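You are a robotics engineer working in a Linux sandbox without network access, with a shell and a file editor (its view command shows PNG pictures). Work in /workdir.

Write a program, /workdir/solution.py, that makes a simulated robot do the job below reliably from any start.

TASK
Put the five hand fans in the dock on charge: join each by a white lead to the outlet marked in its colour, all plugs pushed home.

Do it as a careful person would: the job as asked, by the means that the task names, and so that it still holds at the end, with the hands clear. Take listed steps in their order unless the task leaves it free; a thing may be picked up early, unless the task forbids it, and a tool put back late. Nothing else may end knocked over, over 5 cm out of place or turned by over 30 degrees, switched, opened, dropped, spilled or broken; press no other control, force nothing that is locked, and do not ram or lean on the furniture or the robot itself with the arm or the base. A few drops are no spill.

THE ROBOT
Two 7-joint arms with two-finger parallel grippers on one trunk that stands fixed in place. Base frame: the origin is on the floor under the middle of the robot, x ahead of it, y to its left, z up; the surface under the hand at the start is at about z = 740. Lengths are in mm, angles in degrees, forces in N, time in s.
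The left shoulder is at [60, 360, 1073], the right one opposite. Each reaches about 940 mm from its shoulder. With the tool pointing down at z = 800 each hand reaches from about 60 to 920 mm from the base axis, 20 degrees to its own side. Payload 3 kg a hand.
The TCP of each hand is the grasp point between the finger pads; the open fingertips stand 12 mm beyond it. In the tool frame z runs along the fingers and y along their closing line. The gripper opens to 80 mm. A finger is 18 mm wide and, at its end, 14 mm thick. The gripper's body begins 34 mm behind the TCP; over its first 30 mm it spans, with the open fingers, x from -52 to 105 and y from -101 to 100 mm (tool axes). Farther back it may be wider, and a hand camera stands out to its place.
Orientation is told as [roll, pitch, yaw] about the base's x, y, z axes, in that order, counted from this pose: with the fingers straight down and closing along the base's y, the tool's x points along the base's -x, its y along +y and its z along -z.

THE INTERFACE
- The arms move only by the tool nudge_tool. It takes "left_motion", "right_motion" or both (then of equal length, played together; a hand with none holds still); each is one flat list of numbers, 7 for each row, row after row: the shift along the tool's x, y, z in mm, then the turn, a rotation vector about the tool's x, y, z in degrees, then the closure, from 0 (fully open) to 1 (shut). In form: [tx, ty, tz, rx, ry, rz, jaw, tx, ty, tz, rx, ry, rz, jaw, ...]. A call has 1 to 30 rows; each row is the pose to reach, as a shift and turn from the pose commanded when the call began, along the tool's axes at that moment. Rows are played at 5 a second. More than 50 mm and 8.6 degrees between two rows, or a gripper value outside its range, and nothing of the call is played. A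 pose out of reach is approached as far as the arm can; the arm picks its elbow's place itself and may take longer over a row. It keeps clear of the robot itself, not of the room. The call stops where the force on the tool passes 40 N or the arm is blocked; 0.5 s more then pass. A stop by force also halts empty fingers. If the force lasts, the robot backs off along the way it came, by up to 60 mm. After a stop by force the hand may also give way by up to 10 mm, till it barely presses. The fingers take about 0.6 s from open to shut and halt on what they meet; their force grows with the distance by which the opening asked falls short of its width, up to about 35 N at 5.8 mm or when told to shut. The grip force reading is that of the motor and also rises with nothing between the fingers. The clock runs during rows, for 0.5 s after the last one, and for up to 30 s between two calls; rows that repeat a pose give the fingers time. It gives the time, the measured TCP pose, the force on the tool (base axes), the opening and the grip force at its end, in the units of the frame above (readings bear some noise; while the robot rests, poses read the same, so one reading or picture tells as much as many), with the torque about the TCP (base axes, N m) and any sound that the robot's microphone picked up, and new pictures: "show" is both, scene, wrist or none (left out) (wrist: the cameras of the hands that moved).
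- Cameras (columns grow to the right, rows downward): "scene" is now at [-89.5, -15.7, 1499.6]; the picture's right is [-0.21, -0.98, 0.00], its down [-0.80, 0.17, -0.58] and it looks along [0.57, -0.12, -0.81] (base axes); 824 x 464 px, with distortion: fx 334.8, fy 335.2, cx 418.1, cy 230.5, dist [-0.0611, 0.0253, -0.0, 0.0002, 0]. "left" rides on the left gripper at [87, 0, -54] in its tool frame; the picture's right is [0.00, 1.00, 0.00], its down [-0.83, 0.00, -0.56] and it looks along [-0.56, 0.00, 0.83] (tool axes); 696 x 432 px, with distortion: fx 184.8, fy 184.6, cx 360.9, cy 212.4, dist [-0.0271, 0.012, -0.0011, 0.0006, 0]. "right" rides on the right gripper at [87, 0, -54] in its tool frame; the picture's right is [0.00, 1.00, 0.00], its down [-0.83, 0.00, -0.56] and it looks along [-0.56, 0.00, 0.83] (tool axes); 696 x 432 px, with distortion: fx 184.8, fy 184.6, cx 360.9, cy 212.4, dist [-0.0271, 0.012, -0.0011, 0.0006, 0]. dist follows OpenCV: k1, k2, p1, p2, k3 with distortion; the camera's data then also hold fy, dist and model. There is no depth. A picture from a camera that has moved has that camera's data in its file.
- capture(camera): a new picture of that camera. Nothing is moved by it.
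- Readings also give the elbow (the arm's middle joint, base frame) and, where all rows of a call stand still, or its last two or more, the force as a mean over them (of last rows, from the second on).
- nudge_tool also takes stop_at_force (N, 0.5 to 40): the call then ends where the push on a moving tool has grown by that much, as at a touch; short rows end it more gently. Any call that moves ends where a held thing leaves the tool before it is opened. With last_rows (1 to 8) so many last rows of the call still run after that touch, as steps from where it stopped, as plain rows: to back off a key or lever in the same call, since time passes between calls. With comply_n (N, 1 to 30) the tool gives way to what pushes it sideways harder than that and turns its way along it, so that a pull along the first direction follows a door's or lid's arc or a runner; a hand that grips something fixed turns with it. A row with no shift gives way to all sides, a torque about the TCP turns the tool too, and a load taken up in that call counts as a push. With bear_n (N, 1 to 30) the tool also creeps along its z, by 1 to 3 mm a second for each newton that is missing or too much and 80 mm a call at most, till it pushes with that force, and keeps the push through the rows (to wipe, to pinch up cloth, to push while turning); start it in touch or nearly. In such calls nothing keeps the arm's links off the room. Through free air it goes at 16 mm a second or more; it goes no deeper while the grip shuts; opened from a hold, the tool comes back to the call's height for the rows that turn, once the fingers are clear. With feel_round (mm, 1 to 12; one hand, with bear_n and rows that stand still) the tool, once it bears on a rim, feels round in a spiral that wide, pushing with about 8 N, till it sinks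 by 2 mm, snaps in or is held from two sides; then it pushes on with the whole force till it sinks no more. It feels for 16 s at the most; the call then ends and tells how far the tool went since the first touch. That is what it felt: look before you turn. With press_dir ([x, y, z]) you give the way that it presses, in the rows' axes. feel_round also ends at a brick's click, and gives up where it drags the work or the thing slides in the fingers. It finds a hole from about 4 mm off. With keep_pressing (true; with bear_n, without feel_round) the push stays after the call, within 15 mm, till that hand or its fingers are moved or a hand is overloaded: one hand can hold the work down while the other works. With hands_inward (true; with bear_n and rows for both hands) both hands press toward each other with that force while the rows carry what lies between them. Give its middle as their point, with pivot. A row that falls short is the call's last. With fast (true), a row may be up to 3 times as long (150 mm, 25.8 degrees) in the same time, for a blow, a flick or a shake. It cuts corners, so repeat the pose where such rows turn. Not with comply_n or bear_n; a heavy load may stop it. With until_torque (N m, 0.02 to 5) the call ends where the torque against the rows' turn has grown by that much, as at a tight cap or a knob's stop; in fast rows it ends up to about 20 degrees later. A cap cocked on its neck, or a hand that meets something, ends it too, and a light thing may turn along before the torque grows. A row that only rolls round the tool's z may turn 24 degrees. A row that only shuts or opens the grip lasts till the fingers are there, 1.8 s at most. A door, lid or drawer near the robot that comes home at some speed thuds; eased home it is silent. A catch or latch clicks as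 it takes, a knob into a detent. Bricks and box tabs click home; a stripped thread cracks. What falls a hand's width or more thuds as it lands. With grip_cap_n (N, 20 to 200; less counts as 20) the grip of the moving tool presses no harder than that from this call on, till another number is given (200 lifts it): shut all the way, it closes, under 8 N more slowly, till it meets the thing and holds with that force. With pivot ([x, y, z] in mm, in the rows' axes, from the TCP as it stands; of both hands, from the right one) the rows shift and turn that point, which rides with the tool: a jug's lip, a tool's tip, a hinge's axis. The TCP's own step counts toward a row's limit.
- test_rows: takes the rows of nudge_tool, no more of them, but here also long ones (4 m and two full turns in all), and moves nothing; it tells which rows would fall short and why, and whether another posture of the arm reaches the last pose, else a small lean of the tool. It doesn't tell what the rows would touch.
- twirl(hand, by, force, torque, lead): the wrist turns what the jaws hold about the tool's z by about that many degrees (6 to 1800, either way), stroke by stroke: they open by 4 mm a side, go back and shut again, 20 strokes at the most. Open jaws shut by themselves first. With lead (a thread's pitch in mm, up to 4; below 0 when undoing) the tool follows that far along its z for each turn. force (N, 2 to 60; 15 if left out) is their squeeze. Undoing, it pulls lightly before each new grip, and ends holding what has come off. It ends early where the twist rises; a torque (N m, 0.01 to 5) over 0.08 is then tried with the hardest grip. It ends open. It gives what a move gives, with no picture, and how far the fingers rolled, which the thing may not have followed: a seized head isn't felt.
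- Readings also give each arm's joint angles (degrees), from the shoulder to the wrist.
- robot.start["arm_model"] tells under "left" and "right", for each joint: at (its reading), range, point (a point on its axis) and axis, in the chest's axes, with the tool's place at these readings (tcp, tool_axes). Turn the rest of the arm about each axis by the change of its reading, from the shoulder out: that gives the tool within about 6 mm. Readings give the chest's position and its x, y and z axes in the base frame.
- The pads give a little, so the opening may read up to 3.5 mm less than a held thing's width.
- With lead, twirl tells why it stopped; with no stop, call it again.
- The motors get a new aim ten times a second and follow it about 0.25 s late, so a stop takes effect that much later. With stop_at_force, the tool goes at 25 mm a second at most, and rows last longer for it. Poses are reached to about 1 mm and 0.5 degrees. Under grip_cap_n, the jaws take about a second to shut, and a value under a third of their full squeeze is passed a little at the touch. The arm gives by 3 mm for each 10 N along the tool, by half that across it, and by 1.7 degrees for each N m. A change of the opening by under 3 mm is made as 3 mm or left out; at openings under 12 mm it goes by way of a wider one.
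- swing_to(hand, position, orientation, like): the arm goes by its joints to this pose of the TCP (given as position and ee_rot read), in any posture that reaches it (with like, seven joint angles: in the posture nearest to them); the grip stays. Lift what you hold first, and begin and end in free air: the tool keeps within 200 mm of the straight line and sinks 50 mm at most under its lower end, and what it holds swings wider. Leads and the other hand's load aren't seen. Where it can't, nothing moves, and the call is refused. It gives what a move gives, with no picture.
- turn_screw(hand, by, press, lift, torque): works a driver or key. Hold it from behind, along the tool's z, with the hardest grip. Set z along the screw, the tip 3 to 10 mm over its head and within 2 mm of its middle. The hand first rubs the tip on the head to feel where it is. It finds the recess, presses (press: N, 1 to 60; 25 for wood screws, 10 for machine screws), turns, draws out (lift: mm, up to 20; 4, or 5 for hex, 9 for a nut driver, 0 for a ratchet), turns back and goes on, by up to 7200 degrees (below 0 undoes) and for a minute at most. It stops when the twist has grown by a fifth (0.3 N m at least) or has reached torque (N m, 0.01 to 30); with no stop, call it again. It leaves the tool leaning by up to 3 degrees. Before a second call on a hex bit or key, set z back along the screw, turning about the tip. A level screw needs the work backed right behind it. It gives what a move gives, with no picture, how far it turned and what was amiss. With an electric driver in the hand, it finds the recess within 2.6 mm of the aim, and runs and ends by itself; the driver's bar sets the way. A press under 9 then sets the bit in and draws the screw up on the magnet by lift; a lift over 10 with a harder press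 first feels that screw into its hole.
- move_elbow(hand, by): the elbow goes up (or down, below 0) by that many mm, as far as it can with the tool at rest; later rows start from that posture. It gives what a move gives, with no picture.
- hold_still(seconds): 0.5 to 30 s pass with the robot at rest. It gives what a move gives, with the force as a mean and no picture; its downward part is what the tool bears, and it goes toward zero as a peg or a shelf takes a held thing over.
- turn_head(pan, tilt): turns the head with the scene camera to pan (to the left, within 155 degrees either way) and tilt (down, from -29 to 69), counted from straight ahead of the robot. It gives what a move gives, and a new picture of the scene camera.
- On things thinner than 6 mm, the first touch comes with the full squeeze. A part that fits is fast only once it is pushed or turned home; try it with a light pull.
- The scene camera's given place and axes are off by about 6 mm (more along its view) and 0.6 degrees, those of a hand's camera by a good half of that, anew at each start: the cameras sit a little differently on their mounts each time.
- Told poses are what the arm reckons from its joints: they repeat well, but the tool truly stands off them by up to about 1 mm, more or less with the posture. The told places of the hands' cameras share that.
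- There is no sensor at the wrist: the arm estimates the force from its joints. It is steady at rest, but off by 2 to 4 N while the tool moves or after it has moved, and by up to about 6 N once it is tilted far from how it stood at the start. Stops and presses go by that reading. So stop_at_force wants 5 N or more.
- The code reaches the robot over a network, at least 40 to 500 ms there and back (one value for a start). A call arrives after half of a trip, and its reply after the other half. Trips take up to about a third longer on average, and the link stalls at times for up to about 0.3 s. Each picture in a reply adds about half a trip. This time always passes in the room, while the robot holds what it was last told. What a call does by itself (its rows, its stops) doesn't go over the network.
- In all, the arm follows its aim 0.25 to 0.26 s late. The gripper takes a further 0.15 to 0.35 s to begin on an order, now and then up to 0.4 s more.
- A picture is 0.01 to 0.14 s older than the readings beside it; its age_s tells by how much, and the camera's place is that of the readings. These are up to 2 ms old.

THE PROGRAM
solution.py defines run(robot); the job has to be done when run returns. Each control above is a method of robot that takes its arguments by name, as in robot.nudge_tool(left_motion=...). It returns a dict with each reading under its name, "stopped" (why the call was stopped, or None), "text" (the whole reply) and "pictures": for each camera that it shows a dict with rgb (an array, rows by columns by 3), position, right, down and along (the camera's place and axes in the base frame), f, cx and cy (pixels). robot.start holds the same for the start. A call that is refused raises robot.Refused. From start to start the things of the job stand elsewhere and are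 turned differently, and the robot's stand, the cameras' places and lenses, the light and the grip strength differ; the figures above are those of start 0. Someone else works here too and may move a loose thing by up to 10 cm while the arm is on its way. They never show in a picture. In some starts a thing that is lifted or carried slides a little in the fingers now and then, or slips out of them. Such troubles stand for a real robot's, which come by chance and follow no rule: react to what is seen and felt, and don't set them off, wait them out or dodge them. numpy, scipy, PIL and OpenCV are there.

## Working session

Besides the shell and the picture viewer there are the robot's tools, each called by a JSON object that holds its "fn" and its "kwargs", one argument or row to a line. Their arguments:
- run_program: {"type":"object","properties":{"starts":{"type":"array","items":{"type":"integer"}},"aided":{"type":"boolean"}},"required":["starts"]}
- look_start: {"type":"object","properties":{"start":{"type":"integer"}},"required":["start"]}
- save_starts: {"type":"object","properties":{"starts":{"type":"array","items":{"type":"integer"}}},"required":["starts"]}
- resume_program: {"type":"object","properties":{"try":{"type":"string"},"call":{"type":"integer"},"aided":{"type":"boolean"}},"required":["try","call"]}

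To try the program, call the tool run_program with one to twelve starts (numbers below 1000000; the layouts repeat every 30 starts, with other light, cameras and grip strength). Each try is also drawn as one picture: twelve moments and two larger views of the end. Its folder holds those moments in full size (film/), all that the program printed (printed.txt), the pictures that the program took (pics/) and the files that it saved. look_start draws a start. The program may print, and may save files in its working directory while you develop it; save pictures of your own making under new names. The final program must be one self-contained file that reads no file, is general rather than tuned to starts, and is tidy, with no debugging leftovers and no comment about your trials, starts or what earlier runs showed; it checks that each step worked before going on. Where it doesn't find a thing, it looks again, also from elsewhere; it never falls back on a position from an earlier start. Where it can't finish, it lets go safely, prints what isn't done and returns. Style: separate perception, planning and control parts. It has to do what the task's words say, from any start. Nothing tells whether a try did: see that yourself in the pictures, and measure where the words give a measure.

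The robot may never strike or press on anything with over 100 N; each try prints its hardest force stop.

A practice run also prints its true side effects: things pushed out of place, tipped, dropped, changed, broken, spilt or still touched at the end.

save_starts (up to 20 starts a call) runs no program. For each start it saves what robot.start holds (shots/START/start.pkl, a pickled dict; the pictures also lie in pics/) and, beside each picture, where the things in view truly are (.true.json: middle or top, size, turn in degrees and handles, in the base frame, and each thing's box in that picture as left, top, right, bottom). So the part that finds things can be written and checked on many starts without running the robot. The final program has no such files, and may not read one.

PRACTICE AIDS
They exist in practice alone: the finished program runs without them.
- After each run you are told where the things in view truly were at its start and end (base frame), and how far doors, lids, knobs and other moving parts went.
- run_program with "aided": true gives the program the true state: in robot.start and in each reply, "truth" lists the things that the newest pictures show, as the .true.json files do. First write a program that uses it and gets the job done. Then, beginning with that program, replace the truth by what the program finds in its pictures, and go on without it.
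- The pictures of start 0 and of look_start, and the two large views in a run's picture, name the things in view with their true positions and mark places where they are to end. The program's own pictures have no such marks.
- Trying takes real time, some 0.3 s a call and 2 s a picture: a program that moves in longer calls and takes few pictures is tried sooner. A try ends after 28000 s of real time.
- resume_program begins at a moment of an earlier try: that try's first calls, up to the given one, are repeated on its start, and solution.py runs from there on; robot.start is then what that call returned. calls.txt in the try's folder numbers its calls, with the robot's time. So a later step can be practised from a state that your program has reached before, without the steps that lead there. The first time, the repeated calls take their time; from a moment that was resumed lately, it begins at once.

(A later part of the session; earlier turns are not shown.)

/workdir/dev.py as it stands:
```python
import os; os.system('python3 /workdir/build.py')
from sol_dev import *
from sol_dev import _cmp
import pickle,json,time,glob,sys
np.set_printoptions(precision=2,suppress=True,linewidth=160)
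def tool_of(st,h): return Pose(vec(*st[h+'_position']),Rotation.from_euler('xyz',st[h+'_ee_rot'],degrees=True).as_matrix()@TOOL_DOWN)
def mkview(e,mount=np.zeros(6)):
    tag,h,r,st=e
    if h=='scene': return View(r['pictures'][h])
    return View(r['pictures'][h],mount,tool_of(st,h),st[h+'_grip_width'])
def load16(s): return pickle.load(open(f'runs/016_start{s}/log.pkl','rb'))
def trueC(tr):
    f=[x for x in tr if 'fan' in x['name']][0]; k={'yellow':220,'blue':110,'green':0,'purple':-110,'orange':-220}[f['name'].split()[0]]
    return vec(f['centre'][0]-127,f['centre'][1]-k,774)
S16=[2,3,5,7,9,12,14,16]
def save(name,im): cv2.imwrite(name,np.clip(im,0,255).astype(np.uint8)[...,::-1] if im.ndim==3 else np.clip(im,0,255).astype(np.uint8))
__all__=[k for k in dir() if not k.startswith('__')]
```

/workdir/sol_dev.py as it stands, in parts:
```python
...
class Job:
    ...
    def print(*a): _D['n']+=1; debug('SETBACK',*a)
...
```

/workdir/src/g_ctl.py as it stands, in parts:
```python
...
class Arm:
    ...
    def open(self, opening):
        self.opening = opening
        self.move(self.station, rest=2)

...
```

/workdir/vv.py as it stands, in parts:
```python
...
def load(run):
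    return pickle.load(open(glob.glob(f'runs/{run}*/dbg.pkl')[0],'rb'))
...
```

```bash
cd /workdir && sed -n 261,620p src/h_job.py
```

```text
    def regrasp(self, arm, plug, relief):
        """Change from the upright to the leaning grasp, with the loosened fingers keeping the plug in line.

        The hand follows a plug that its cord pushes out of them."""
        station = leaning_station(arm.hand, plug, relief.table)
        arm.open(plug.shape.body[1] + (4 if arm.width > plug.shape.body[1] - 2 else 9))     # room to fall flat
        arm.go(*leaning_over(arm.station, station, relief.table), stop_at_force=14.0)
        for _ in range(4):
            view = arm.look()
            plug = plug_near(view, plug, arm.dock)
            debug_plug("caged", view, plug)  #DBG
            if not plug or plug.roll > 25:
                break
            along, aside, _ = (leaning_station(arm.hand, plug, relief.table).p - station.p) @ turn(0, 0, station.yaw)
            askew = abs(wrap(heading(-plug.axis) - station.yaw))
            if abs(along) < 6 and abs(aside) < (arm.opening - plug.shape.body[1]) / 2 + 1 and askew < 22:
                station = station.shifted(along * direction(station.yaw))
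                if abs(along) > 2:
                    arm.go(station.shifted(2.5 * UP), step=3)
                return self.take(arm, plug, station)
            grasp = leaning_grasp(arm.hand, plug, relief)
            if not grasp or abs(grasp.station.yaw - station.yaw) > 45:
                break
            station = grasp.station
            arm.open(max(grasp.opening, arm.opening))
            arm.go(station.shifted(2.5 * UP), step=5, stop_at_force=14.0)
        self.let_go(arm)
        return None

    def scrape(self, arm, plug, relief):
        """Move a plug sideways with a fingertip, if there is a stroke that helps and is in reach."""
        for start, shift in scrapes(arm.hand, plug, relief)[:60:6]:
            if arm.can_follow(*self.route(arm, start), start, start.shifted(shift)):
                self.scrapes_in_a_row += 1
                debug("scrape", plug.shape.name, start.p, start.angles, shift)  #DBG
                if self.lower(arm, self.approach(arm, plug, start, 0.0)[1]) > 5.0:
                    raise Setback("the fingers met something above the plug")
                arm.move(arm.station.shifted(shift), step=3, stop_at_force=12.0)
                arm.move(arm.station.shifted(30 * UP - 0.2 * shift), step=12, rest=0)
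                plug.pose = plug.pose.shifted(shift)
                return True
        return False

    def cord_of(self, arm, survey, shape):
        """The plug in question, and its cord in space from there on, with the evidence for each point.

        The cord is followed from the other end if the plug isn't in sight."""
        plug, tether, dock = self.lead.plug(shape), self.lead.socket, arm.dock
        if not (self.lead.plugs or tether is not None):
            raise Setback("the lead isn't in sight")
        views = survey.pictures
        if not plug or dock.frame.local(plug.tail)[0] > -45:
            views = views + self.dock_views(arm, self.lead.plugs[0].tail if self.lead.plugs else tether)
        if plug:
            return plug, *follow_cord(views, dock, plug.tail, -plug.axis, 150)
        start, way = (tether + 33 * UP, UP) if tether is not None else (self.lead.plugs[0].tail, -self.lead.plugs[0].axis)
        cord, evidence = (part[::-1] for part in follow_cord(views, dock, start, way, CORD_LENGTH))
        if any(np.linalg.norm(cord[:30] - self.hole(arm, *key) - 45 * UP, axis=1).min() < 25 for key in self.seated):
            raise Setback(f"the {shape.name} plug's cord can't be told from one that is plugged in")
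        outward = heading(cord[0] - cord[8])
        plug = Plug(shape, lying(shape, cord[0] + 20 * direction(outward), outward, dock.table))
        return plug, cord[:38], evidence[:38]

    def plan_haul(self, arm, survey, shape, hole):
        """A grasp on the cord near this plug, a resting place and the way there, all in reach; or None."""
        plug, cord, evidence = self.cord_of(arm, survey, shape)
        debug("cord", arm.dock.frame.local(cord[::6]).round().tolist(), evidence.mean())  #DBG
        relief = Relief(survey, self.leads, plug, with_own_cord=False)
        avoid = self.tried_places + [(other.pose.p, 55.0) for other in {plug, *survey.plugs}]
        grasps = cord_grasps(arm.hand, cord, evidence, Relief(survey, self.leads))
        grasps = [g for g in grasps if all(np.linalg.norm(g.station.p - p) > 12 for p in self.tried_grasps)
                  and g.slack <= 60 + 10 * self.setbacks]
        for grasp in grasps[:40:8]:
            k = int(grasp.slack / CORD_STEP)
            for _, place in resting_places(arm.hand, plug, self.lead, relief, (arm.dock.edge + 45, -65), hole, avoid,
                                           CORD_LENGTH - 60 - grasp.slack)[:12]:
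                way = hauling_way(arm.hand, grasp, plug, cord[k] - cord[k - 2], place, relief, self.lead.socket)
                if way and arm.can_follow(*self.route(arm, grasp.station), grasp.station, *way):
                    return grasp, place, way
        return None

    def haul(self, arm, survey, shape, hole):
        """Lift a plug that can't be seen or got at by its cord, and lay it down in the open."""
        plan = self.plan_haul(arm, survey, shape, hole)
        if not plan:
            return False
        grasp, place, way = plan
        debug("haul", grasp.slack, grasp.cost, grasp.station.p, grasp.station.yaw, place.p, heading(-place.R[:, 0]))  #DBG
        self.tried_grasps.append(grasp.station.p)
        arm.opening = grasp.opening
        arm.go(*self.route(arm, grasp.station), grasp.station.shifted(45 * UP), step=32)
        self.lower(arm, arm.close_in(grasp.station, (16,)), 2.0)
        width = arm.shut(gently=True)
        debug("grip", width)  #DBG
        if not 1.0 < width < 7.5:
            raise Setback("the fingers missed the cord")
        self.tried_places.append((place.p, 30.0))
        self.scrapes_in_a_row = 0
        arm.move(*way, step=5, stop_at_force=8.0)
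        debug_after(self, arm)  #DBG
        self.let_go(arm)
        return True

    def pick(self, arm, survey, plug, hole):
        """Get the plug into the leaning grasp and return it in tool axes; or, where that can't be done yet, move it
        or a plug that is in its way, and return None."""
        relief = Relief(survey, self.leads, plug)
        grasp = leaning_grasp(arm.hand, plug, relief)
        if grasp and self.can_insert(arm, self.route(arm, grasp.station), grasp.station, hole):
            return self.take(arm, *self.approach(arm, plug, grasp.station, grasp.opening))
        may_scrape = self.scrapes_in_a_row < 3 and not plug.on_edge
        plan = self.plan_carry(arm, survey, self.lead, plug, hole, CLEAN, [])
        if not plan and (may_scrape and self.scrape(arm, plug, relief) or self.clear_away(arm, survey, plug, hole)
                         or self.haul(arm, survey, plug.shape, hole)):
            return None
        plan = plan or self.plan_carry(arm, survey, self.lead, plug, hole, np.inf, [])
        if not plan:
            raise Setback(f"the {plug.shape.name} plug can't be got at")
        relief = Relief(survey, self.leads, plug, with_own_cord=False)
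        self.carry(arm, plug, *plan)
        if faces_tip(arm.station, plug) and self.can_insert(arm, [], leaning_station(arm.hand, plug, relief.table), hole):
            return self.regrasp(arm, plug, relief)
        self.let_go(arm)
        return None

    def clear_away(self, arm, survey, plug, hole):
        """Carry off a plug that keeps the fingers from this one, if there is one that can be taken."""
        for lead, other in [(lead, other) for lead in self.leads for other in lead.plugs if other is not plug]:
            if np.linalg.norm(other.pose.p - plug.pose.p) > 65:
                continue
            grasps = upright_grasps(arm.hand, plug, Relief(survey, self.leads, plug).without([other]))
            plan = any(grasp.cost < CLEAN + 4 for grasp in grasps) and self.plan_carry(
                arm, survey, lead, other, hole if lead is self.lead else None, CLEAN, [(plug.pose.p, 85.0)] * 2)
            if plan:
                self.carry(arm, other, *plan)
                self.let_go(arm)
                return True
        return False

    # ---- plugging in

    def check_hold(self, arm, view, held):
        if arm.width < 5:
            raise Setback(f"the {held.shape.name} plug slipped out of the fingers")
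        seen = plug_in_fingers(view, Plug(held.shape, arm.pose @ held.pose))
        debug_plug("held", view, seen)  #DBG
        pose = arm.pose.inverse() @ seen.pose
        debug("held change", held.pose.local(pose.p), rotvec_of(held.pose.R.T @ pose.R), arm.width)  #DBG
        return Plug(held.shape, pose) if seen.score > 0.3 else held

    def check_hole(self, arm, view, shape, hole):
        """The hole, moved sideways to where the picture that shows the held plug has it."""
        frame = Pose(hole, arm.dock.frame.R)
        aside = find_middle(view, frame, (-22, 6), 20.0)
        debug("hole", aside)  #DBG
        return frame.apply((0, aside, 0)) if abs(aside) < 2.6 else hole

    def push(self, arm, target, mouth):
        """Push straight down from target, firmly. Returns how deep the tip then is."""
        arm.move(target.at_height(mouth.p[2] - 20), step=1.3, stop_at_force=max(PUSH_FORCE - max(arm.force[2], 0), 6))
        debug("push", arm.pose.p - mouth.p, arm.force, arm.snapped, arm.width)  #DBG
        return mouth.p[2] - arm.pose.p[2]

    def sweep(self, arm, mouth, side):
        """Brush a cord off the hole with the held plug's tip, coming from this side."""
        start, end = mouth.shifted(13 * side + 1.5 * UP), mouth.shifted(-6 * side + 1.5 * UP)
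        arm.go(start.shifted(9 * UP), step=4)
        debug("sweep", side)  #DBG
        if self.lower(arm, start) < 1.2:
            arm.move(end, step=2, stop_at_force=6.0)

    def transfer(self, arm, survey, held, hole):
        """Bring the held plug upright over its hole."""
        start, over = arm.station, insertion_station(hole, held, arm.dock, 70)
        near = replace(over, tilt=25.0).shifted(10 * UP)
        landing = landing_place(Relief(survey, self.leads).without(self.lead.plugs, self.lead.cord), hole)
        ways = transfer_ways(start, near, self.lead, arm.dock, landing)
        way = next((way for way in ways if arm.can_follow(*way, near)), ways[-1])
        debug("transfer", [w is way for w in ways].index(True), len(ways), arm.dock.frame.local(landing))  #DBG
        if held.shape is SMALL and way is not ways[-1]:
            yaw = arm.dock.yaw
            self.lead.large = Plug(LARGE, lying(LARGE, landing + 35 * direction(yaw), yaw + 180, arm.dock.table), 0.5)
        arm.go(start.shifted(25 * UP + 6 * unit(over.p - start.p)), step=10, rest=0)
        back = way[:-3:-1]  #DBG
        for part in ([way[:3], way[3:9], way[9:10], way[10:11]] if len(way) > 9 else []):  #DBG
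            arm.move(*part, step=16, rest=0); debug_scene(self)  #DBG
        way = way[11:] if len(way) > 9 else way  #DBG
        if arm.move(*way, near, step=16 if held.shape is SMALL else 28, rest=0) not in (None, OUT_OF_REACH):
            raise Setback(f"the {held.shape.name} plug didn't get to its hole")
        self.way_back = [near, *way[:-3:-1]]
        self.way_back = [near, *back]  #DBG
        clear = over.shifted(vec(-62, 0, 5))
        arm.ease_wrist(over, over.shifted(-100 * UP), clear, clear.shifted(100 * UP))

    def plug_in(self, arm, held, hole):
        shape, dock = held.shape, arm.dock
        view = arm.look()
        held, hole = self.check_hold(arm, view, held), self.check_hole(arm, view, shape, hole)

        def mouth(x, y, tilt):
            return insertion_station(hole + dock.frame.R @ (x, y, 0), held, dock, 0, INSERTION_TILT[shape] + tilt)
        forward, left = dock.frame.R[:, 0], dock.frame.R[:, 1]
        misses, sides = [vec(*miss) for miss in SEARCH_PATTERN], [left, -left, -forward]
        arm.close_in(mouth(0, 0, 0), (22, 9))
        while misses:
            target = arm.close_in(mouth(*misses[0]), (4, 2.5))
            arm.snapped = False
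            debug("aim", tuple(misses[0].tolist()), arm.pose.p - mouth(0, 0, 0).p)  #DBG
            depth = self.push(arm, target, mouth(*misses[0]))
            for lean in LEAN_PATTERN:
                if 2.5 < depth < shape.tip[0] + 4 and not arm.snapped:
                    leaned = mouth(*(misses[0] + lean))
                    arm.move(leaned.shifted(-depth * UP), step=1.0, stop_at_force=14.0)
                    depth = self.push(arm, arm.station, leaned)
            if arm.snapped:
                if depth < shape.tip[0] - 1.5:
                    self.push(arm, arm.station, mouth(*misses[0]))
                self.let_go(arm)
                arm.move(arm.station.shifted(-60 * arm.aim.R[:, 2] + 10 * UP), step=20, rest=0)
                debug_after(self, arm)  #DBG
                return
            arm.go(arm.station.shifted((max(depth, 0) + 4) * UP), step=3, rest=0)
            if depth >= shape.tip[0] + 4:
                break
            if depth < -2 and sides:
                self.sweep(arm, mouth(0, 0, 0), sides.pop(0))
            else:
                misses.pop(0)
        debug_after(self, arm)  #DBG
        raise Setback(f"the {shape.name} plug didn't go into its hole")

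    # ---- one fan

    def recover(self, arm):
        """Lay back what the fingers hold, and get clear."""
        if self.taken_at and arm.width > 5:
            if self.way_back:
                arm.move(arm.station.at_height(self.way_back[0].p[2]), *self.way_back, step=20, rest=0)
            arm.move(*self.route(arm, self.taken_at), self.taken_at.shifted(14 * UP), step=20)
            self.lower(arm, self.taken_at, 1.0)
        self.let_go(arm)

    def advance(self, arm, fan, shape, failures):
        """Look at the table and do the next thing that brings this fan's plug nearer to its hole."""
        survey, hole = self.survey(arm), self.hole(arm, shape, fan)
        plug = self.lead.plug(shape)
        if failures >= (3 if plug else 1) and self.haul(arm, survey, shape, hole):
            return
        if not plug:
            raise Setback(f"the {shape.name} plug isn't in sight")
        held = self.pick(arm, survey, plug, hole)
        if held:
            self.transfer(arm, survey, held, hole)
            self.plug_in(arm, held, hole)
            self.seated.add((shape, fan))

    def hand_for(self, fan, shape, other):
        """The hand on the side of the plug or its fan, or else the other one."""
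        plug, dock = self.lead.plug(shape), self.working.dock
        offset = dock.frame.local(plug.pose.p)[1] if plug else 0.0
        side = offset if abs(offset) > 190 else ROW[fan] or (-plug.axis[1] if plug and shape is SMALL else self.working.side)
        other = other and (not plug or abs(plug.pose.p[1]) < 260)
        return "left" if (side > 0) != other else "right"

    def seat(self, fan, shape):
        self.begin_plug()
        in_a_row = 0
        for _ in range(STEPS_PER_PLUG):
            try:
                arm = self.take_over(self.hand_for(fan, shape, self.setbacks % 5 > 2))
                self.advance(arm, fan, shape, in_a_row)
                in_a_row = 0
            except Setback as setback:
                print(f"Trying again: {setback}.")
                self.recover(self.working)
                self.setbacks, in_a_row = self.setbacks + 1, in_a_row + 1
            if (shape, fan) in self.seated:
                return True
            if in_a_row == 6:
                break
        return False

    def connect(self, fan):
        dock = self.working.dock
        if (SMALL, fan) in self.seated:
            self.lead = min((lead for lead in self.leads if lead.socket is not None),
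                            key=lambda lead: np.linalg.norm(lead.socket - dock.sockets[fan]))
        else:
            free = [lead for lead in self.leads if lead.socket is None]
            if not free:
                return
            self.lead = lead_for(fan, self.lacking(SMALL), free, dock)
            if not self.seat(fan, SMALL):
                return
            self.lead.small, self.lead.cord, self.lead.socket = None, None, dock.sockets[fan]
        if self.seat(fan, LARGE):
            self.leads.remove(self.lead)

    # ---- all fans

    def lacking(self, shape):
        return [fan for fan in range(len(ROW)) if (shape, fan) not in self.seated]

    def work(self):
        for arm in self.arms.values():
            self.park(arm)
        self.rough_dock = self.find_dock()
        for _ in range(ROUNDS):
            fans = self.lacking(LARGE)
            if not fans:
                break
            self.overview()
            while fans:
                fan = next_fan(fans, self.working.dock)
                debug("FAN", fan, self.working.dock.edge)  #DBG
                self.connect(fan)
                fans.remove(fan)
            self.check_dock()

    def finish(self):
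        """Get the hands clear and tell what is left undone."""
        if self.working:
            if self.working.width < LOOSE_OPENING - 2 or self.taken_at:
                self.recover(self.working)
            with contextlib.suppress(Setback):
                self.park(self.working)
        for shape in (SMALL, LARGE):
            for fan in self.lacking(shape):
                print(f"Not done: the {shape.name} plug for fan {fan + 1} from the left isn't home.")
        _print("seated", len(self.seated), "setbacks", _D["n"])  #DBG


def run(robot):
    job = Job(robot)
    try:
        job.work()
    except Setback as setback:
        print(f"Stopping: {setback}.")
    finally:
        job.finish()
        debug_end(robot)  #DBG
```

```bash
cd /workdir && cat dbg.py lg.py && ls runs | tail -5 && ls runs/037* | head -30
```

```text
import pickle as _pk, sys as _sys, time as _tm
np.set_printoptions(precision=1,suppress=True,linewidth=200)
_D={'views':[],'surveys':[],'plugs':[],'t':0,'n':0}
_F=open('log.txt','w') if __name__!='sol_dev' else _sys.stdout
_print=print
def debug(*a):
    _print(f"[{_D['t']:.0f}]",*[round(float(x),2) if isinstance(x,(float,np.floating)) else x for x in a],file=_F,flush=True)
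def debug_reply(arm,r):
    _D['t']=r['t']
    ex=[l for l in r['text'].split('\n') if not l.startswith(('left_','right_','chest','head','t:','stops so','pictures','left joints','right joints')) and 'joints allow' not in l and 'changed by as much as was asked' not in l]
    if ex: debug('   !',' | '.join(ex)[:150])
def debug_view(arm,r,v):
    p=dict(r['pictures'][arm.hand]); p['rgb']=cv2.imencode('.png',p['rgb'])[1]
    v.no=len(_D['views']); v.truth=r.get('truth'); _D['views'].append(dict(pic=p,hand=arm.hand,tool=(v.tool.p,v.tool.R),opening=v.opening,mount=arm.mount,truth=r.get('truth'),t=_D['t']))
def _cmp(views,p):
    T=[x for v in views for x in (v.truth or []) if 'plug' in x['name']]
    s=f"{p.shape.name[0]}{p.pose.p.round()} h{heading(p.axis):.0f} r{p.roll:.0f} p{p.pitch:.0f} s{p.score:.2f}"
    if T:
        x=min(T,key=lambda x:np.linalg.norm(x['centre']-p.pose.p)); e=x['centre']-p.pose.p
        s+=f" e{p.pose.local(x['centre'])} tilt{x['tilt']}" if x['name'][0]==p.shape.name[0] and np.linalg.norm(e)<9 else ' FALSE'
    return s
def debug_survey(arm,S):
    d=S.dock; _D['surveys'].append(dict(views=[v.no for v in S.views],dock=(d.frame.p,d.frame.R,d.outlets,d.sockets,d.outlet_of_fan),t=_D['t']))
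    odd=[s for p in S.plugs for s in [_cmp(S.views,p)] if 'FALSE' in s or p.score<.6 or p.roll>10 or abs(p.pitch)>3]
    debug('survey',len(_D['surveys'])-1,[v.no for v in S.views],len(S.plugs),'plugs;',' / '.join(odd))
def debug_plug(tag,v,p):
    if p is None: return debug(tag,v.no,None)
    _D['plugs'].append((tag,v.no,p.shape.name,p.pose.p.copy(),p.pose.R.copy(),p.score)); debug(tag,v.no,_cmp([v],p))
def debug_leads(J):
    f=lambda p:'-' if p is None else '%d,%d'%tuple(J.working.dock.frame.local(p.pose.p)[:2])
    debug('  leads',*[f"{'*' if l is J.lead else ''}[{f(l.small)} {f(l.large)} d{l.doubt:.0f}{'' if l.cord is None else 'c'}]" for l in J.leads])
def debug_after(J,arm):
    v=arm.look(); debug('after',v.no)
def debug_final(J):
    arm=J.working; v=J.dock_views(arm,arm.dock.frame.apply((0,110*arm.side,0)))[-1]
    debug('final',v.no)
def debug_end(robot):
    _pk.dump(_D,open('dbg.pkl','wb'))

if __name__!='sol_dev':
    def print(*a): _D['n']+=1; debug('SETBACK',*a)
def debug_scene(J):
    r=J.robot.capture(camera='scene'); T=[x for x in r.get('truth') or [] if x['name']=='large plug']
    _D.setdefault('scenes',[]).append((_D['t'],cv2.imencode('.jpg',r['pictures']['scene']['rgb'])[1]))
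    if T and J.lead.large:
        x=min(T,key=lambda x:np.linalg.norm((x['centre']-J.working.pose.p)[:2])-.5*x['centre'][2]); debug('scene',len(_D['scenes'])-1,J.working.dock.frame.local(J.working.pose.p).round(),J.working.dock.frame.local(x['centre']).round(),x['tilt'])
# compact log: python3 lg.py RUN t0 t1 [width]
import sys,re,glob
r=glob.glob(f'runs/{sys.argv[1]}')[0]; t0,t1=float(sys.argv[2]),float(sys.argv[3]); w=int(sys.argv[4]) if len(sys.argv)>4 else 130
for l in open(r+'/log.txt'):
    m=re.match(r'\[(\d+)\] +(.*)',l)
    if not m or not t0<=int(m[1])<=t1: continue
    s=re.sub(r' +',' ',m[2]).replace('[ ','[').replace('. ',' ').replace('Trying again: ','')
    if s.startswith(('joints','held change','hole','aim (0, 0)','! heard: snap','held ')): continue
    if s.startswith('down') and abs(float(s.split()[1]))<1.3: continue
    if s.startswith('survey'): s=re.sub(r'\[(\d+), .*?\] ',r'v\1 ',s,count=1); s=re.sub(r' e\[.*?\]','',s)
    if s.startswith('! stopped in row'): s=re.sub(r'\(.*?hand\): the force on the tool passed its limit','',s)[:40]
    print(m[1],s[:w])
037_start13
037_start15
037_start8
038_start13
039_start1
runs/037_start0:
calls.txt
dbg.pkl
film
film.png
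log.txt
pics
printed.txt
solution.py

runs/037_start13:
calls.txt
dbg.pkl
film
film.png
log.txt
pics
printed.txt
solution.py

runs/037_start15:
calls.txt
dbg.pkl
film
film.png
log.txt
pics
printed.txt
solution.py
```

{"fn": "run_program", "kwargs": {
  "starts": [8,13],
  "aided": true
}}

```text
start 8: the program ran to its end; ended at 1269 s after 808 calls; force stops 1, the hardest at 40 N; side effects: none; picture: runs/040_start8/film.png
truly, at the start (base frame, mm): white lead middle [411.0, 353.0, 742.0]; large plug middle [384.0, 246.0, 744.0], turned 176.0 degrees; small plug middle [422.0, 243.0, 744.0], turned 176.0 degrees; white lead middle [330.0, 402.0, 742.0]; large plug middle [310.0, 294.0, 744.0], turned 180.0 degrees; small plug middle [348.0, 293.0, 744.0], turned 180.0 degrees; white lead middle [332.0, 69.0, 742.0]; large plug middle [302.0, 176.0, 744.0], turned 6.0 degrees; small plug middle [340.0, 180.0, 744.0], turned 6.0 degrees; white lead middle [399.0, -238.0, 743.0]; large plug middle [386.0, -132.0, 744.0], turned -4.0 degrees; small plug middle [424.0, -126.0, 744.0], turned -6.0 degrees; white lead middle [360.0, -320.0, 743.0]; large plug middle [315.0, -213.0, 744.0], turned 14.0 degrees; small plug middle [360.0, -214.0, 744.0], turned 16.0 degrees; orange hand fan middle [547.0, -180.0, 769.0], turned -90.0 degrees
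truly, at the end (base frame, mm): white lead middle [469.0, 183.0, 869.0]; large plug middle [420.0, 85.0, 788.0], turned 90.0 degrees; small plug middle [537.0, 261.0, 794.0], turned 91.0 degrees; white lead middle [485.0, 189.0, 795.0]; large plug middle [420.0, 130.0, 788.0], turned 91.0 degrees; small plug middle [538.0, 150.0, 794.0], turned 91.0 degrees; white lead middle [502.0, -4.0, 800.0]; large plug middle [420.0, 40.0, 788.0], turned 90.0 degrees; small plug middle [537.0, 40.0, 794.0], turned 89.0 degrees; white lead middle [478.0, -108.0, 801.0]; large plug middle [420.0, -5.0, 788.0], turned 89.0 degrees; small plug middle [535.0, -154.0, 801.0], turned 66.0 degrees; white lead middle [508.0, -44.0, 803.0]; large plug middle [420.0, -50.0, 788.0], turned -90.0 degrees; small plug middle [536.0, -70.0, 794.0], turned 89.0 degrees; yellow hand fan middle [547.0, 261.0, 769.0], turned -90.0 degrees
seated 9 setbacks 5

start 13: the program ran to its end; ended at 1253 s after 627 calls; force stops 0; side effects: none; picture: runs/040_start13/film.png
truly, at the start (base frame, mm): white lead middle [532.0, 232.0, 742.0]; large plug middle [488.0, 133.0, 744.0], turned 160.0 degrees; small plug middle [523.0, 120.0, 744.0], turned 160.0 degrees; white lead middle [435.0, 177.0, 742.0]; large plug middle [390.0, 76.0, 744.0], turned 166.0 degrees; small plug middle [427.0, 67.0, 744.0], turned 166.0 degrees; white lead middle [459.0, -133.0, 742.0]; large plug middle [416.0, -33.0, 744.0], turned 20.0 degrees; small plug middle [452.0, -20.0, 744.0], turned 20.0 degrees; white lead middle [472.0, -380.0, 743.0]; large plug middle [480.0, -267.0, 744.0], turned -14.0 degrees; small plug middle [515.0, -280.0, 744.0], turned -12.0 degrees; white lead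 middle [454.0, -441.0, 743.0]; large plug middle [393.0, -348.0, 744.0], turned 24.0 degrees; small plug middle [427.0, -333.0, 744.0], turned 23.0 degrees; orange hand fan middle [647.0, -330.0, 769.0], turned -90.0 degrees
truly, at the end (base frame, mm): white lead middle [567.0, 58.0, 814.0]; large plug middle [520.0, -65.0, 788.0], turned 90.0 degrees; small plug middle [636.0, 111.0, 794.0], turned 91.0 degrees; white lead middle [588.0, 38.0, 796.0]; large plug middle [519.0, -20.0, 788.0], turned 91.0 degrees; small plug middle [637.0, 0.0, 794.0], turned 91.0 degrees; white lead middle [600.0, -102.0, 818.0]; large plug middle [520.0, -110.0, 788.0], turned -90.0 degrees; small plug middle [638.0, -110.0, 794.0], turned 90.0 degrees; white lead middle [602.0, -251.0, 805.0]; large plug middle [520.0, -155.0, 788.0], turned -90.0 degrees; small plug middle [637.0, -330.0, 794.0], turned 90.0 degrees; white lead middle [588.0, -258.0, 798.0]; large plug middle [519.0, -200.0, 788.0], turned 90.0 degrees; small plug middle [638.0, -220.0, 794.0], turned 90.0 degrees; orange hand fan middle [647.0, -330.0, 769.0], turned -90.0 degrees
seated 10 setbacks 0
```

```bash
cd /workdir; python3 lg.py 040_start8 0 2000 150 | grep -v -E "^[0-9]+ (after|close|grip|tether|scene|leads|caged|survey)" | head -120
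```

```text
28 dock left [3.8 0.6 -4.7 -0.2 -0.1 -0 ] [420 40.3 774.5] -0.2 [np.int64(1), np.int64(0), np.int64(2), np.int64(4), np.int64(3)]
65 dock right [1.1 2.1 -1.5 0 -0.2 0 ] [419.9 39.7 773.9] -0.09 [np.int64(1), np.int64(0), np.int64(2), np.int64(4), np.int64(3)]
78 FAN 2 -168.0
103 carry small 0.0 [340.8 178.8 753.1] [-84.4 0 0 ] [318.2 234.8 743.6] -75.0
132 transfer 0 4 [-130 -0 -34.]
159 aim (0.0, 0.0, 0.0) [-0.1 0.3 2 ]
164 push [-0.2 -0.1 -6.8] [0 0.4 0.6] True 12.1
185 carry large 0.0 [320.3 39.3 758.2] [-20.3 0 0 ] [278.1 129.9 744.4] -0.0
207 down 6.75 [0 0.2 1.6]
250 transfer 0 2 [-130 -0 -34.]
265 aim (0.0, 0.0, 0.0) [-0.1 0.1 2.2]
269 push [-0.4 0.4 -8.4] [-1.8 -0.2 2.3] True 16.1
274 FAN 1 -168.0
313 transfer 0 4 [-130 143 -34.]
342 aim (0.0, 0.0, 0.0) [-0.2 0.4 2.2]
346 push [0.4 -1 -6.2] [0.5 -1.7 -1.9] True 12.1
368 carry large 0.0 [341.3 226.1 756.2] [-8.8 0 0 ] [278.1 70.8 745 ] 15.0
393 down 4.12 [-0.9 -0.5 -1.1]
417 carry large 0.0 [290.7 74 753.8] [27.7 0 0 ] [278.2 100.8 745 ] -0.0
442 down 1.62 [0.8 1.9 2.2]
453 transfer 0 2 [-130 117 -34.]
459 ease [-70.2 10 0 ] [-108.9, 1.9, 135.9, 156.1, -77.2, 12.2, 101.4]
472 aim (0.0, 0.0, 0.0) [-0.1 0 2.5]
476 push [-0.5 0.2 -5.2] [-4.9 0.9 -3.2] False 16.1
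480 push [-0.4 -0.1 -6.5] [-6.2 0.3 0.2] False 16.1
484 push [-0.4 0.1 -8.1] [-7.1 0.5 -0.1] True 16.1
489 FAN 3 -168.0
508 carry small 4.5 [360 -214.1 755 ] [-74.4 15 0 ] [307.6 -155.2 743.6] -60.0
524 down 2.23 [-0.4 0.8 0.7]
541 transfer 0 4 [-130 -143.1 -34 ]
570 aim (0.0, 0.0, 0.0) [0.4 -0.5 1.4]
574 push [-0.2 0.4 -6.7] [0.1 0.9 1.7] True 12.1
594 carry large 0.0 [298.9 -90.9 753.1] [-5.3 0 0 ] [297.7 -110.1 744.4] -0.0
623 transfer 0 2 [-130 -77 -34.]
636 aim (0.0, 0.0, 0.0) [-0 0.3 3 ]
641 push [0.3 0.2 -9.1] [-1.9 1.9 2.4] True 16.1
645 FAN 0 -168.0
679 cord [[3.0, 226.0, -30.0], [5.0, 256.0, -30.0], [7.0, 286.0, -30.0], [11.0, 316.0, -30.0], [14.0, 346.0, -30.0]] 0.94
679 SETBACK the small plug can't be got at.
716 cord [[3.0, 227.0, -30.0], [5.0, 257.0, -30.0], [7.0, 287.0, -30.0], [11.0, 317.0, -30.0], [14.0, 347.0, -32.0]] 0.94
716 SETBACK the small plug can't be got at.
753 cord [[3.0, 227.0, -30.0], [5.0, 257.0, -30.0], [7.0, 287.0, -30.0], [11.0, 316.0, -30.0], [14.0, 346.0, -31.0]] 0.95
753 SETBACK the small plug can't be got at.
790 cord [[5.0, 226.0, -30.0], [7.0, 256.0, -30.0], [9.0, 286.0, -33.0], [12.0, 316.0, -33.0], [14.0, 345.0, -33.0]] 0.87
806 cord [[5.0, 226.0, -30.0], [7.0, 256.0, -30.0], [9.0, 286.0, -32.0], [11.0, 316.0, -32.0], [16.0, 345.0, -32.0]] 0.87
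806 haul 85.0 26.21 [430.7 345.4 751.9] 110.27 [297 114.9 743.6] 105.0
822 down 1.85 [1.2 0.1 1.1]
893 transfer 3 4 [-130 219.7 -34 ]
909 aim (0.0, 0.0, 0.0) [0.2 -0.5 2.7]
913 push [0.5 1.1 -7.1] [-7 -8.4 23.7] True 12.1
936 carry large 0.0 [407.4 216.4 753.7] [53 0 0.] [338.8 265.6 745 ] 15.0
968 transfer 0 2 [-130 58.5 -34 ]
981 aim (0.0, 0.0, 0.0) [0.1 0.2 2.4]
986 push [-0.5 -0.4 -9.3] [-1.9 -0.7 -1.7] True 16.1
990 FAN 4 -168.0
1026 cord [[-4.0, -203.0, -30.0], [-8.0, -233.0, -30.0], [-7.0, -263.0, -30.0], [-9.0, -293.0, -32.0], [-13.0, -323.0, -32.0]] 0.95
1026 haul 40.0 11.8 [412 -198.3 751.9] 65.23 [326.6 -140.2 743.6] -60.0
1035 ! stopped in row 4  at 40 N (the reading
1072 carry small 0.0 [340 -130.1 753.1] [-73.2 0 0 ] [307.7 -110.2 743.6] -75.0
1099 transfer 0 4 [-130 -220.4 -34 ]
1120 ease [39.9 10 0 ] [-87.2, -41.8, 108.7, 154.0, -27.2, -30.7, 68.7]
1132 aim (0.0, 0.0, 0.0) [0.3 0.6 2 ]
1136 push [-0.6 0.3 -6.5] [-2.5 1.3 3.7] True 12.1
1159 carry large 0.0 [330.3 -204.6 755.5] [-3.6 0 0 ] [277.7 -95.1 744.4] -0.0
1181 down 3.15 [-0.6 0.7 0.8]
1220 transfer 0 2 [-130 -58.5 -34 ]
1236 aim (0.0, 0.0, 0.0) [0.2 -0.4 2.3]
1240 push [0.2 -0 -9 ] [0.3 2.1 0.3] True 16.1
1264 final 189
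1264 stands small 0.58
1264 SETBACK The small plug of fan 5 from the left has come out.
1269 SETBACK Not done: the small plug for fan 5 from the left isn't home.
```

```bash
cd /workdir && python3 lg.py 040_start8 1095 1270 170; cat vv.py | head -30; grep -n "heard" runs/040_start8/log.txt | tail
```

```text
1096 caged 167 s[307 -111 744.] h105 r0 p-0 s0.88 e[0.8 0.1 1.4] tilt84
1099 grip 12.1
1099 transfer 0 4 [-130 -220.4 -34 ]
1107 scene 12 [-99 -193 412.] [-122 -285 45.] 10
1110 scene 13 [-139 -183 411.] [-123 -244 38.] 3
1112 scene 14 [-140 -183 342.] [-127 -240 -11.] 4
1115 scene 15 [-41 -198 251.] [-103 -246 -21.] 71
1120 ease [39.9 10 0 ] [-87.2, -41.8, 108.7, 154.0, -27.2, -30.7, 68.7]
1132 aim (0.0, 0.0, 0.0) [0.3 0.6 2 ]
1136 push [-0.6 0.3 -6.5] [-2.5 1.3 3.7] True 12.1
1142 after 169
1159 survey 17 v170 1 plugs; l[330 -205 749.] h176 r90 p0 s0.66 tilt90
1159 tether [-89 -244.] 0.47
1159 leads *[- -89,-244 d53]
1159 carry large 0.0 [330.3 -204.6 755.5] [-3.6 0 0 ] [277.7 -95.1 744.4] -0.0
1168 close 175 l[330 -205 749.] h176 r90 p0 s0.66 e[0.4 -0.8 0.5] tilt90
1176 grip 8.1
1181 down 3.15 [-0.6 0.7 0.8]
1186 caged 176 None
1205 survey 18 v177 1 plugs; 
1205 tether [-138 -129.] 0.75
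1205 leads *[- -137,-128 d17]
1214 close 182 l[282 -89 745.] h153 r0 p-0 s0.84 e[0.9 -0.9 -0.8] tilt90
1220 grip 16.1
1220 transfer 0 2 [-130 -58.5 -34 ]
1236 aim (0.0, 0.0, 0.0) [0.2 -0.4 2.3]
1240 push [0.2 -0 -9 ] [0.3 2.1 0.3] True 16.1
1245 after 184
1264 final 189
1264 stands small 0.58
1264 SETBACK The small plug of fan 5 from the left has come out.
1269 SETBACK Not done: the small plug for fan 5 from the left isn't home.
# vv.py run cols scale crop ids... : montage of logged views
from dev import *
def load(run):
    return pickle.load(open(glob.glob(f'runs/{run}*/dbg.pkl')[0],'rb'))
def view_of(D,i):
    e=D['views'][i]; p=dict(e['pic']); p['rgb']=cv2.imdecode(p['rgb'],1); v=View(p,e['mount'],Pose(*e['tool']),e['opening']); v.no=i; v.truth=e['truth']; return v
def survey_of(D,k):
    e=D['surveys'][k]; d=e['dock']; return Survey([view_of(D,i) for i in e['views']],Dock(Pose(d[0],d[1]),d[2],d[3],d[4]))
if __name__=='__main__':
    D=load(sys.argv[1]); cols=int(sys.argv[2]); sc=float(sys.argv[3]); crop=sys.argv[4]; ims=[]
    for i in map(int,sys.argv[5:]):
        v=view_of(D,i); x0,y0,x1,y1=(0,0,696,390) if crop=='-' else map(int,crop.split(','))
        im=cv2.resize(v.rgb[y0:y1,x0:x1],None,fx=sc,fy=sc,interpolation=cv2.INTER_CUBIC if sc>1 else cv2.INTER_AREA).clip(0,255).astype(np.uint8)
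        for tag,no,name,p,R,s in D['plugs']:
            if no==i:
                sh=LARGE if name=='large' else SMALL; P,_,_=silhouette(v,sh,Pose(p,R))
                for q in v.project(Pose(p,R).apply(P)): cv2.circle(im,np.rint((q-[x0,y0]+.5)*sc-.5).astype(int).tolist(),int(sc>2),(255,0,0),-1)
        cv2.putText(im,str(i),(3,16),0,.6,(255,0,0),2); ims.append(im)
    ims+=[ims[0]*0]*(-len(ims)%cols); save('v/m.png',np.vstack([np.hstack(ims[i:i+cols]) for i in range(0,len(ims),cols)]))
24:[164]    ! heard: snap
51:[269]    ! heard: snap
69:[346]    ! heard: snap
102:[484]    ! heard: snap
125:[574]    ! heard: snap
145:[641]    ! heard: snap
179:[913]    ! heard: snap
198:[986]    ! heard: snap
230:[1136]    ! heard: snap
253:[1240]    ! heard: snap
```

View /workdir/runs/040_start8/film.png

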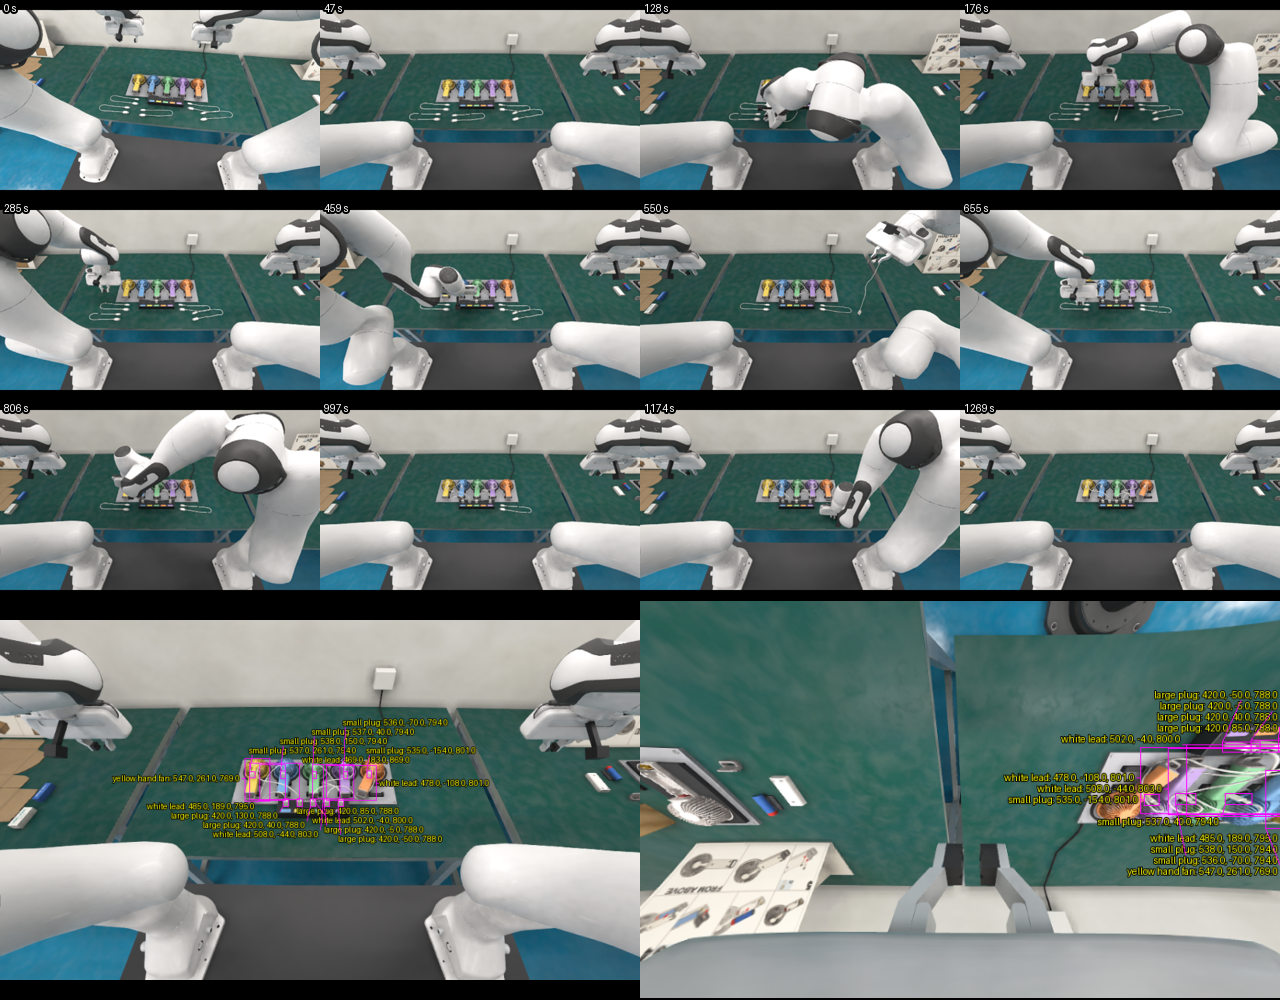

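```bash
cd /workdir && python3 - <<'E'
import pickle
D=pickle.load(open('runs/040_start8/dbg.pkl','rb'))
for i in range(166,len(D['views'])):
    e=D['views'][i]
    T=[(x['name'],[round(v) for v in x['centre']],x.get('tilt')) for x in e['truth'] if 'orange' in x['name'] or (x['name']=='small plug' and x['centre'][1]<-120)]
    print(i,round(e['t']),T)
E
python3 vv.py 040_start8 3 0.62 - 170 171 175 177 178 179 182 183 184
```

```text
166 1080 [('small plug', [340, -129, 744], 88), ('orange hand fan', [547, -180, 769], 0)]
167 1096 []
168 1127 [('small plug', [536, -181, 868], 1), ('orange hand fan', [547, -180, 769], 0)]
169 1142 [('small plug', [536, -180, 794], 1), ('orange hand fan', [546, -180, 769], 0)]
170 1150 [('small plug', [536, -180, 794], 1), ('orange hand fan', [546, -180, 769], 0)]
171 1152 [('small plug', [536, -180, 794], 1), ('orange hand fan', [546, -180, 769], 0)]
172 1154 [('small plug', [536, -180, 794], 1)]
173 1156 [('small plug', [536, -180, 794], 1)]
174 1159 [('small plug', [536, -180, 794], 1)]
175 1168 [('small plug', [536, -180, 794], 1), ('orange hand fan', [546, -180, 769], 0)]
176 1186 [('small plug', [536, -180, 794], 0)]
177 1196 [('small plug', [536, -180, 794], 0), ('orange hand fan', [546, -180, 769], 0)]
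178 1198 [('small plug', [536, -180, 794], 0), ('orange hand fan', [546, -180, 769], 0)]
179 1201 [('small plug', [536, -180, 794], 0)]
180 1203 [('small plug', [536, -180, 794], 0)]
181 1205 [('small plug', [536, -180, 794], 0)]
182 1214 [('small plug', [536, -180, 794], 0)]
183 1231 [('small plug', [535, -154, 801], 2)]
184 1245 [('small plug', [535, -154, 801], 2)]
185 1255 [('small plug', [535, -154, 801], 2)]
186 1257 [('small plug', [535, -154, 801], 2)]
187 1259 [('small plug', [535, -154, 801], 2)]
188 1261 [('small plug', [535, -154, 801], 2)]
189 1264 [('small plug', [535, -154, 801], 2)]
```

View /workdir/v/m.png

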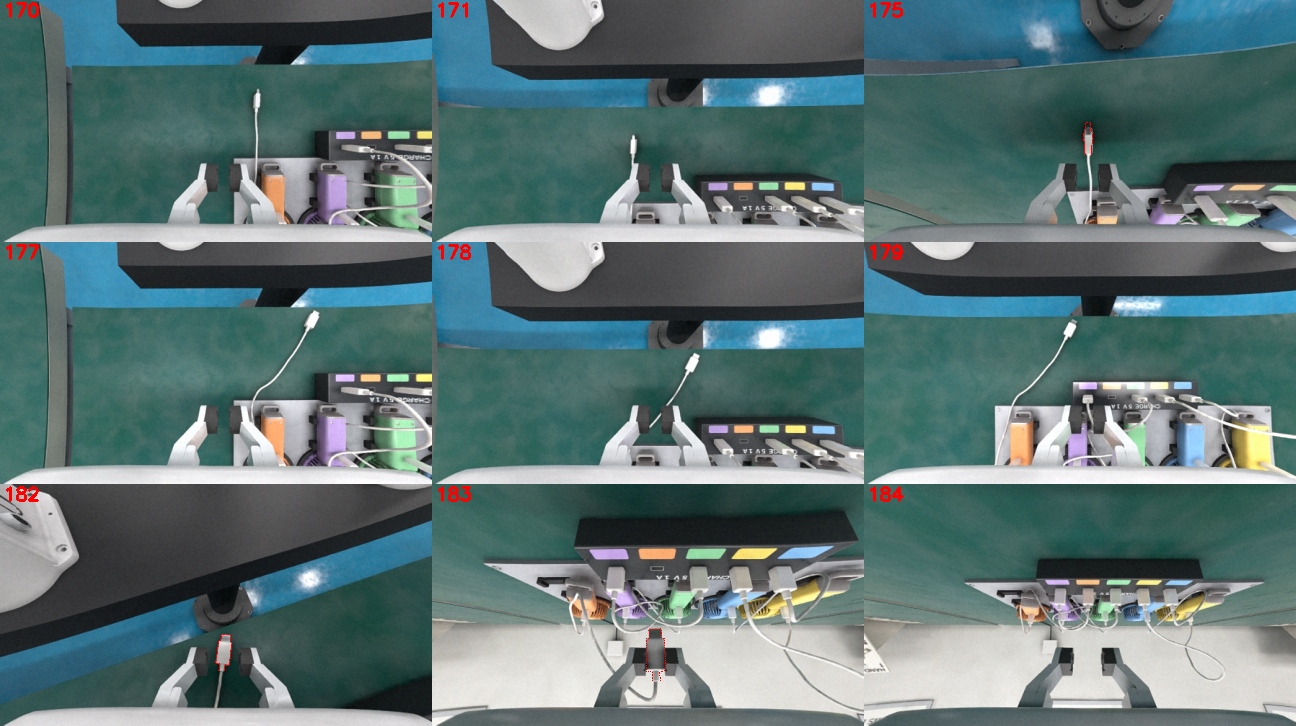

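```bash
cd /workdir && grep -n -B6 -A4 "at 40 N" runs/040_start8/log.txt | cut -c1-220; grep -h -B2 -A2 "at [0-9][0-9]* N" runs/03[2-7]*/log.txt | grep -B2 -A2 -E "at (4[0-9]|[5-9][0-9]|1[0-9][0-9]) N" | cut -c1-170 | head -70; grep -n -E "^ *(6[4-6][0-9]) " runs/040_start8/calls.txt | cut -c1-200 | head -5; head -3 runs/040_start8/calls.txt | cut -c1-200
```

```text
200-[990] after 149
201-[990] FAN 4 -168.0
202-[1009] survey 15 [150, 151, 152, 153, 154] 3 plugs; s[545. 350. 747.] h38 r90 p-0 s0.46 FALSE
203-[1009]   leads *[0,-178 -32,-174 d21c]
204-[1026] cord [[-4.0, -203.0, -30.0], [-8.0, -233.0, -30.0], [-7.0, -263.0, -30.0], [-9.0, -293.0, -32.0], [-13.0, -323.0, -32.0]] 0.95
205-[1026] haul 40.0 11.8 [ 412.  -198.3  751.9] 65.23 [ 326.6 -140.2  743.6] -60.0
206:[1035]    ! stopped in row 4 (right hand): the force on the tool passed its limit at 40 N (the readings are from after the stop); the commanded pose is now the me
207-[1035] down 0.45 [-0.6  0.   2. ]
208-[1038] grip 1.9
209-[1052] after 160
210-[1072] survey 16 [161, 162, 163, 164, 165] 2 plugs; 
[2193] cord [[-111.0, 337.0, -26.0], [-82.0, 331.0, -27.0], [-55.0, 340.0, -32.0], [-32.0, 360.0, -32.0], [-9.0, 379.0, -32.0]] 0.89
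[2193] haul 45.0 4.27 [447.5 419.6 752.4] 13.69 [434.8 493.5 744.1] -15.0
[2219]    ! stopped in row 4 (left hand): the force on the tool passed its limit at 40 N (the readings are from after the stop); the commanded pose is now the mea
[2219] down 0.32 [-3.3  1.6  2.2]
[2221] grip 1.9
--
[2507] grip 16.2
[2511] down 0.57 [-2.4 -0.6  3.2]
[2513]    ! stopped in row 1 (right hand): the force on the tool passed its limit at 40 N (the readings are from after the stop); the commanded pose is now the me
[2515] caged 368 l[ 438. -136.  744.] h165 r0 p0 s0.77 e[ 0.5 -0.9 -0.1] tilt90
[2517] down -0.03 [ 0.5 -0.6  1.1]
--
[824] grip 1.2
[832] after 126
[834]    ! stopped in row 1 (right hand): the force on the tool passed its limit at 146 N (the readings are from after the stop); the commanded pose is now the m
[853] survey 15 [127, 128, 129, 130, 131, 132] 3 plugs; s[282. 143. 747.] h-21 r31 p14 s0.88 e[-0.4 -1.   1.9] tilt103 / l[ 405. -125.  746.] h159 r2 p-12 s0.74 e[ 0.3 -1
[853]   leads *[-138,102 - d60] [7,-149 -14,-165 d88]
--
[1044] push [-0.1  0.4 -7.1] [-5.5 -6.1 23.7] True 12.1
[1049] after 159
[1054]    ! stopped (right hand): the force on the tool passed its limit at 40 N (the readings are from after the stop); the commanded pose is now the measured on
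[1054] withdraw failed [ 476.4  243.  1033. ] [87.1, 31.0, -31.3, 93.6, -28.9, 45.2, 75.8]
[1055]    ! right hand out of reach, approached as far as the arm can: row 2 (row 2: the arm would meet the other arm; short by 4.0 mm and 7.0 degrees)
--
[836] down 0.18 [-1.   2.1  0.1]
[836] SETBACK Trying again: the small plug stood on its edge.
[837]    ! stopped in row 2 (left hand): the force on the tool passed its limit at 40 N (the readings are from after the stop); the commanded pose is now the mea
[858] survey 12 [95, 96, 97, 98, 99, 100] 7 plugs; s[420.  83. 749.] h-67 r5 p12 s0.56 e[-0.3 -1.1  1.9] tilt111
[858]   leads [12,-232 -3,-205 d30c] [-7,247 -41,228 d28c] *[-100,143 -78,163 d116] [- -128,-269 d60]
--
[858] haul 55.0 5.76 [441.6 138.2 751.6] 37.84 [405.4  29.7 743.3] 105.0
[874] down 0.6 [-0.9  0.2  5.8]
[876]    ! stopped in row 1 (right hand): the force on the tool passed its limit at 40 N (the readings are from after the stop); the commanded pose is now the me
[876] grip 17.4
[876] SETBACK Trying again: the fingers missed the cord.
--
[1563] haul 55.0 6.67 [ 520.  -367.1  751.6] 83.31 [ 424.6 -255.4  743.3] -75.0
[1573] down 0.8 [-0.6 -0.1  6.7]
[1574]    ! stopped in row 1 (right hand): the force on the tool passed its limit at 40 N (the readings are from after the stop); the commanded pose is now the me
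[1574] grip 12.7
[1574] SETBACK Trying again: the fingers missed the cord.
--
[2134] grip 12.1
[2141] down 0.19 [2.1 2.3 1.1]
[2142]    ! stopped in row 1 (right hand): the force on the tool passed its limit at 40 N (the readings are from after the stop); the commanded pose is now the me
[2145] caged 274 s[446.  30. 743.] h-65 r0 p-0 s0.88 e[-0.5  0.3  0.7] tilt90
[2147] down 0.48 [1.  2.4 2. ]
--
[514] push [-0.7  0.4 -1.5] [-1.3 -0.7  3.4] False 16.3
[518] aim (1.4, 0) [ 2.  -0.7  2.4]
[522]    ! heard: snap | stopped in row 16 (right hand): the force on the tool passed its limit at 40 N (the readings are from after the stop); the commanded pos
[522] push [ 2.2  0.1 -9.8] [-0.4 -0.3  1.5] True 16.3
[528] after 64
--
[1169] down -0.77 [-1.   1.2  2.9]
[1171] grip 16.2
[1177]    ! stopped in row 4 (left hand): the force on the tool passed its limit at 40 N (the readings are from after the stop); the commanded pose is now the mea
[1177] down -0.05 [ 0.7  1.8 -0.6]
[1182] caged 172 l[402. 191. 745.] h-105 r0 p-0 s0.61 e[-1.6  0.8 -1.5] tilt90
640:640 992.4 s nudge_tool
641:641 997.3 s swing_to
642:642 1000.2 s nudge_tool
643:643 1000.4 s capture
644:644 1002.6 s nudge_tool
1 0.8 s nudge_tool
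2 3.2 s swing_to
3 4.1 s nudge_tool
```

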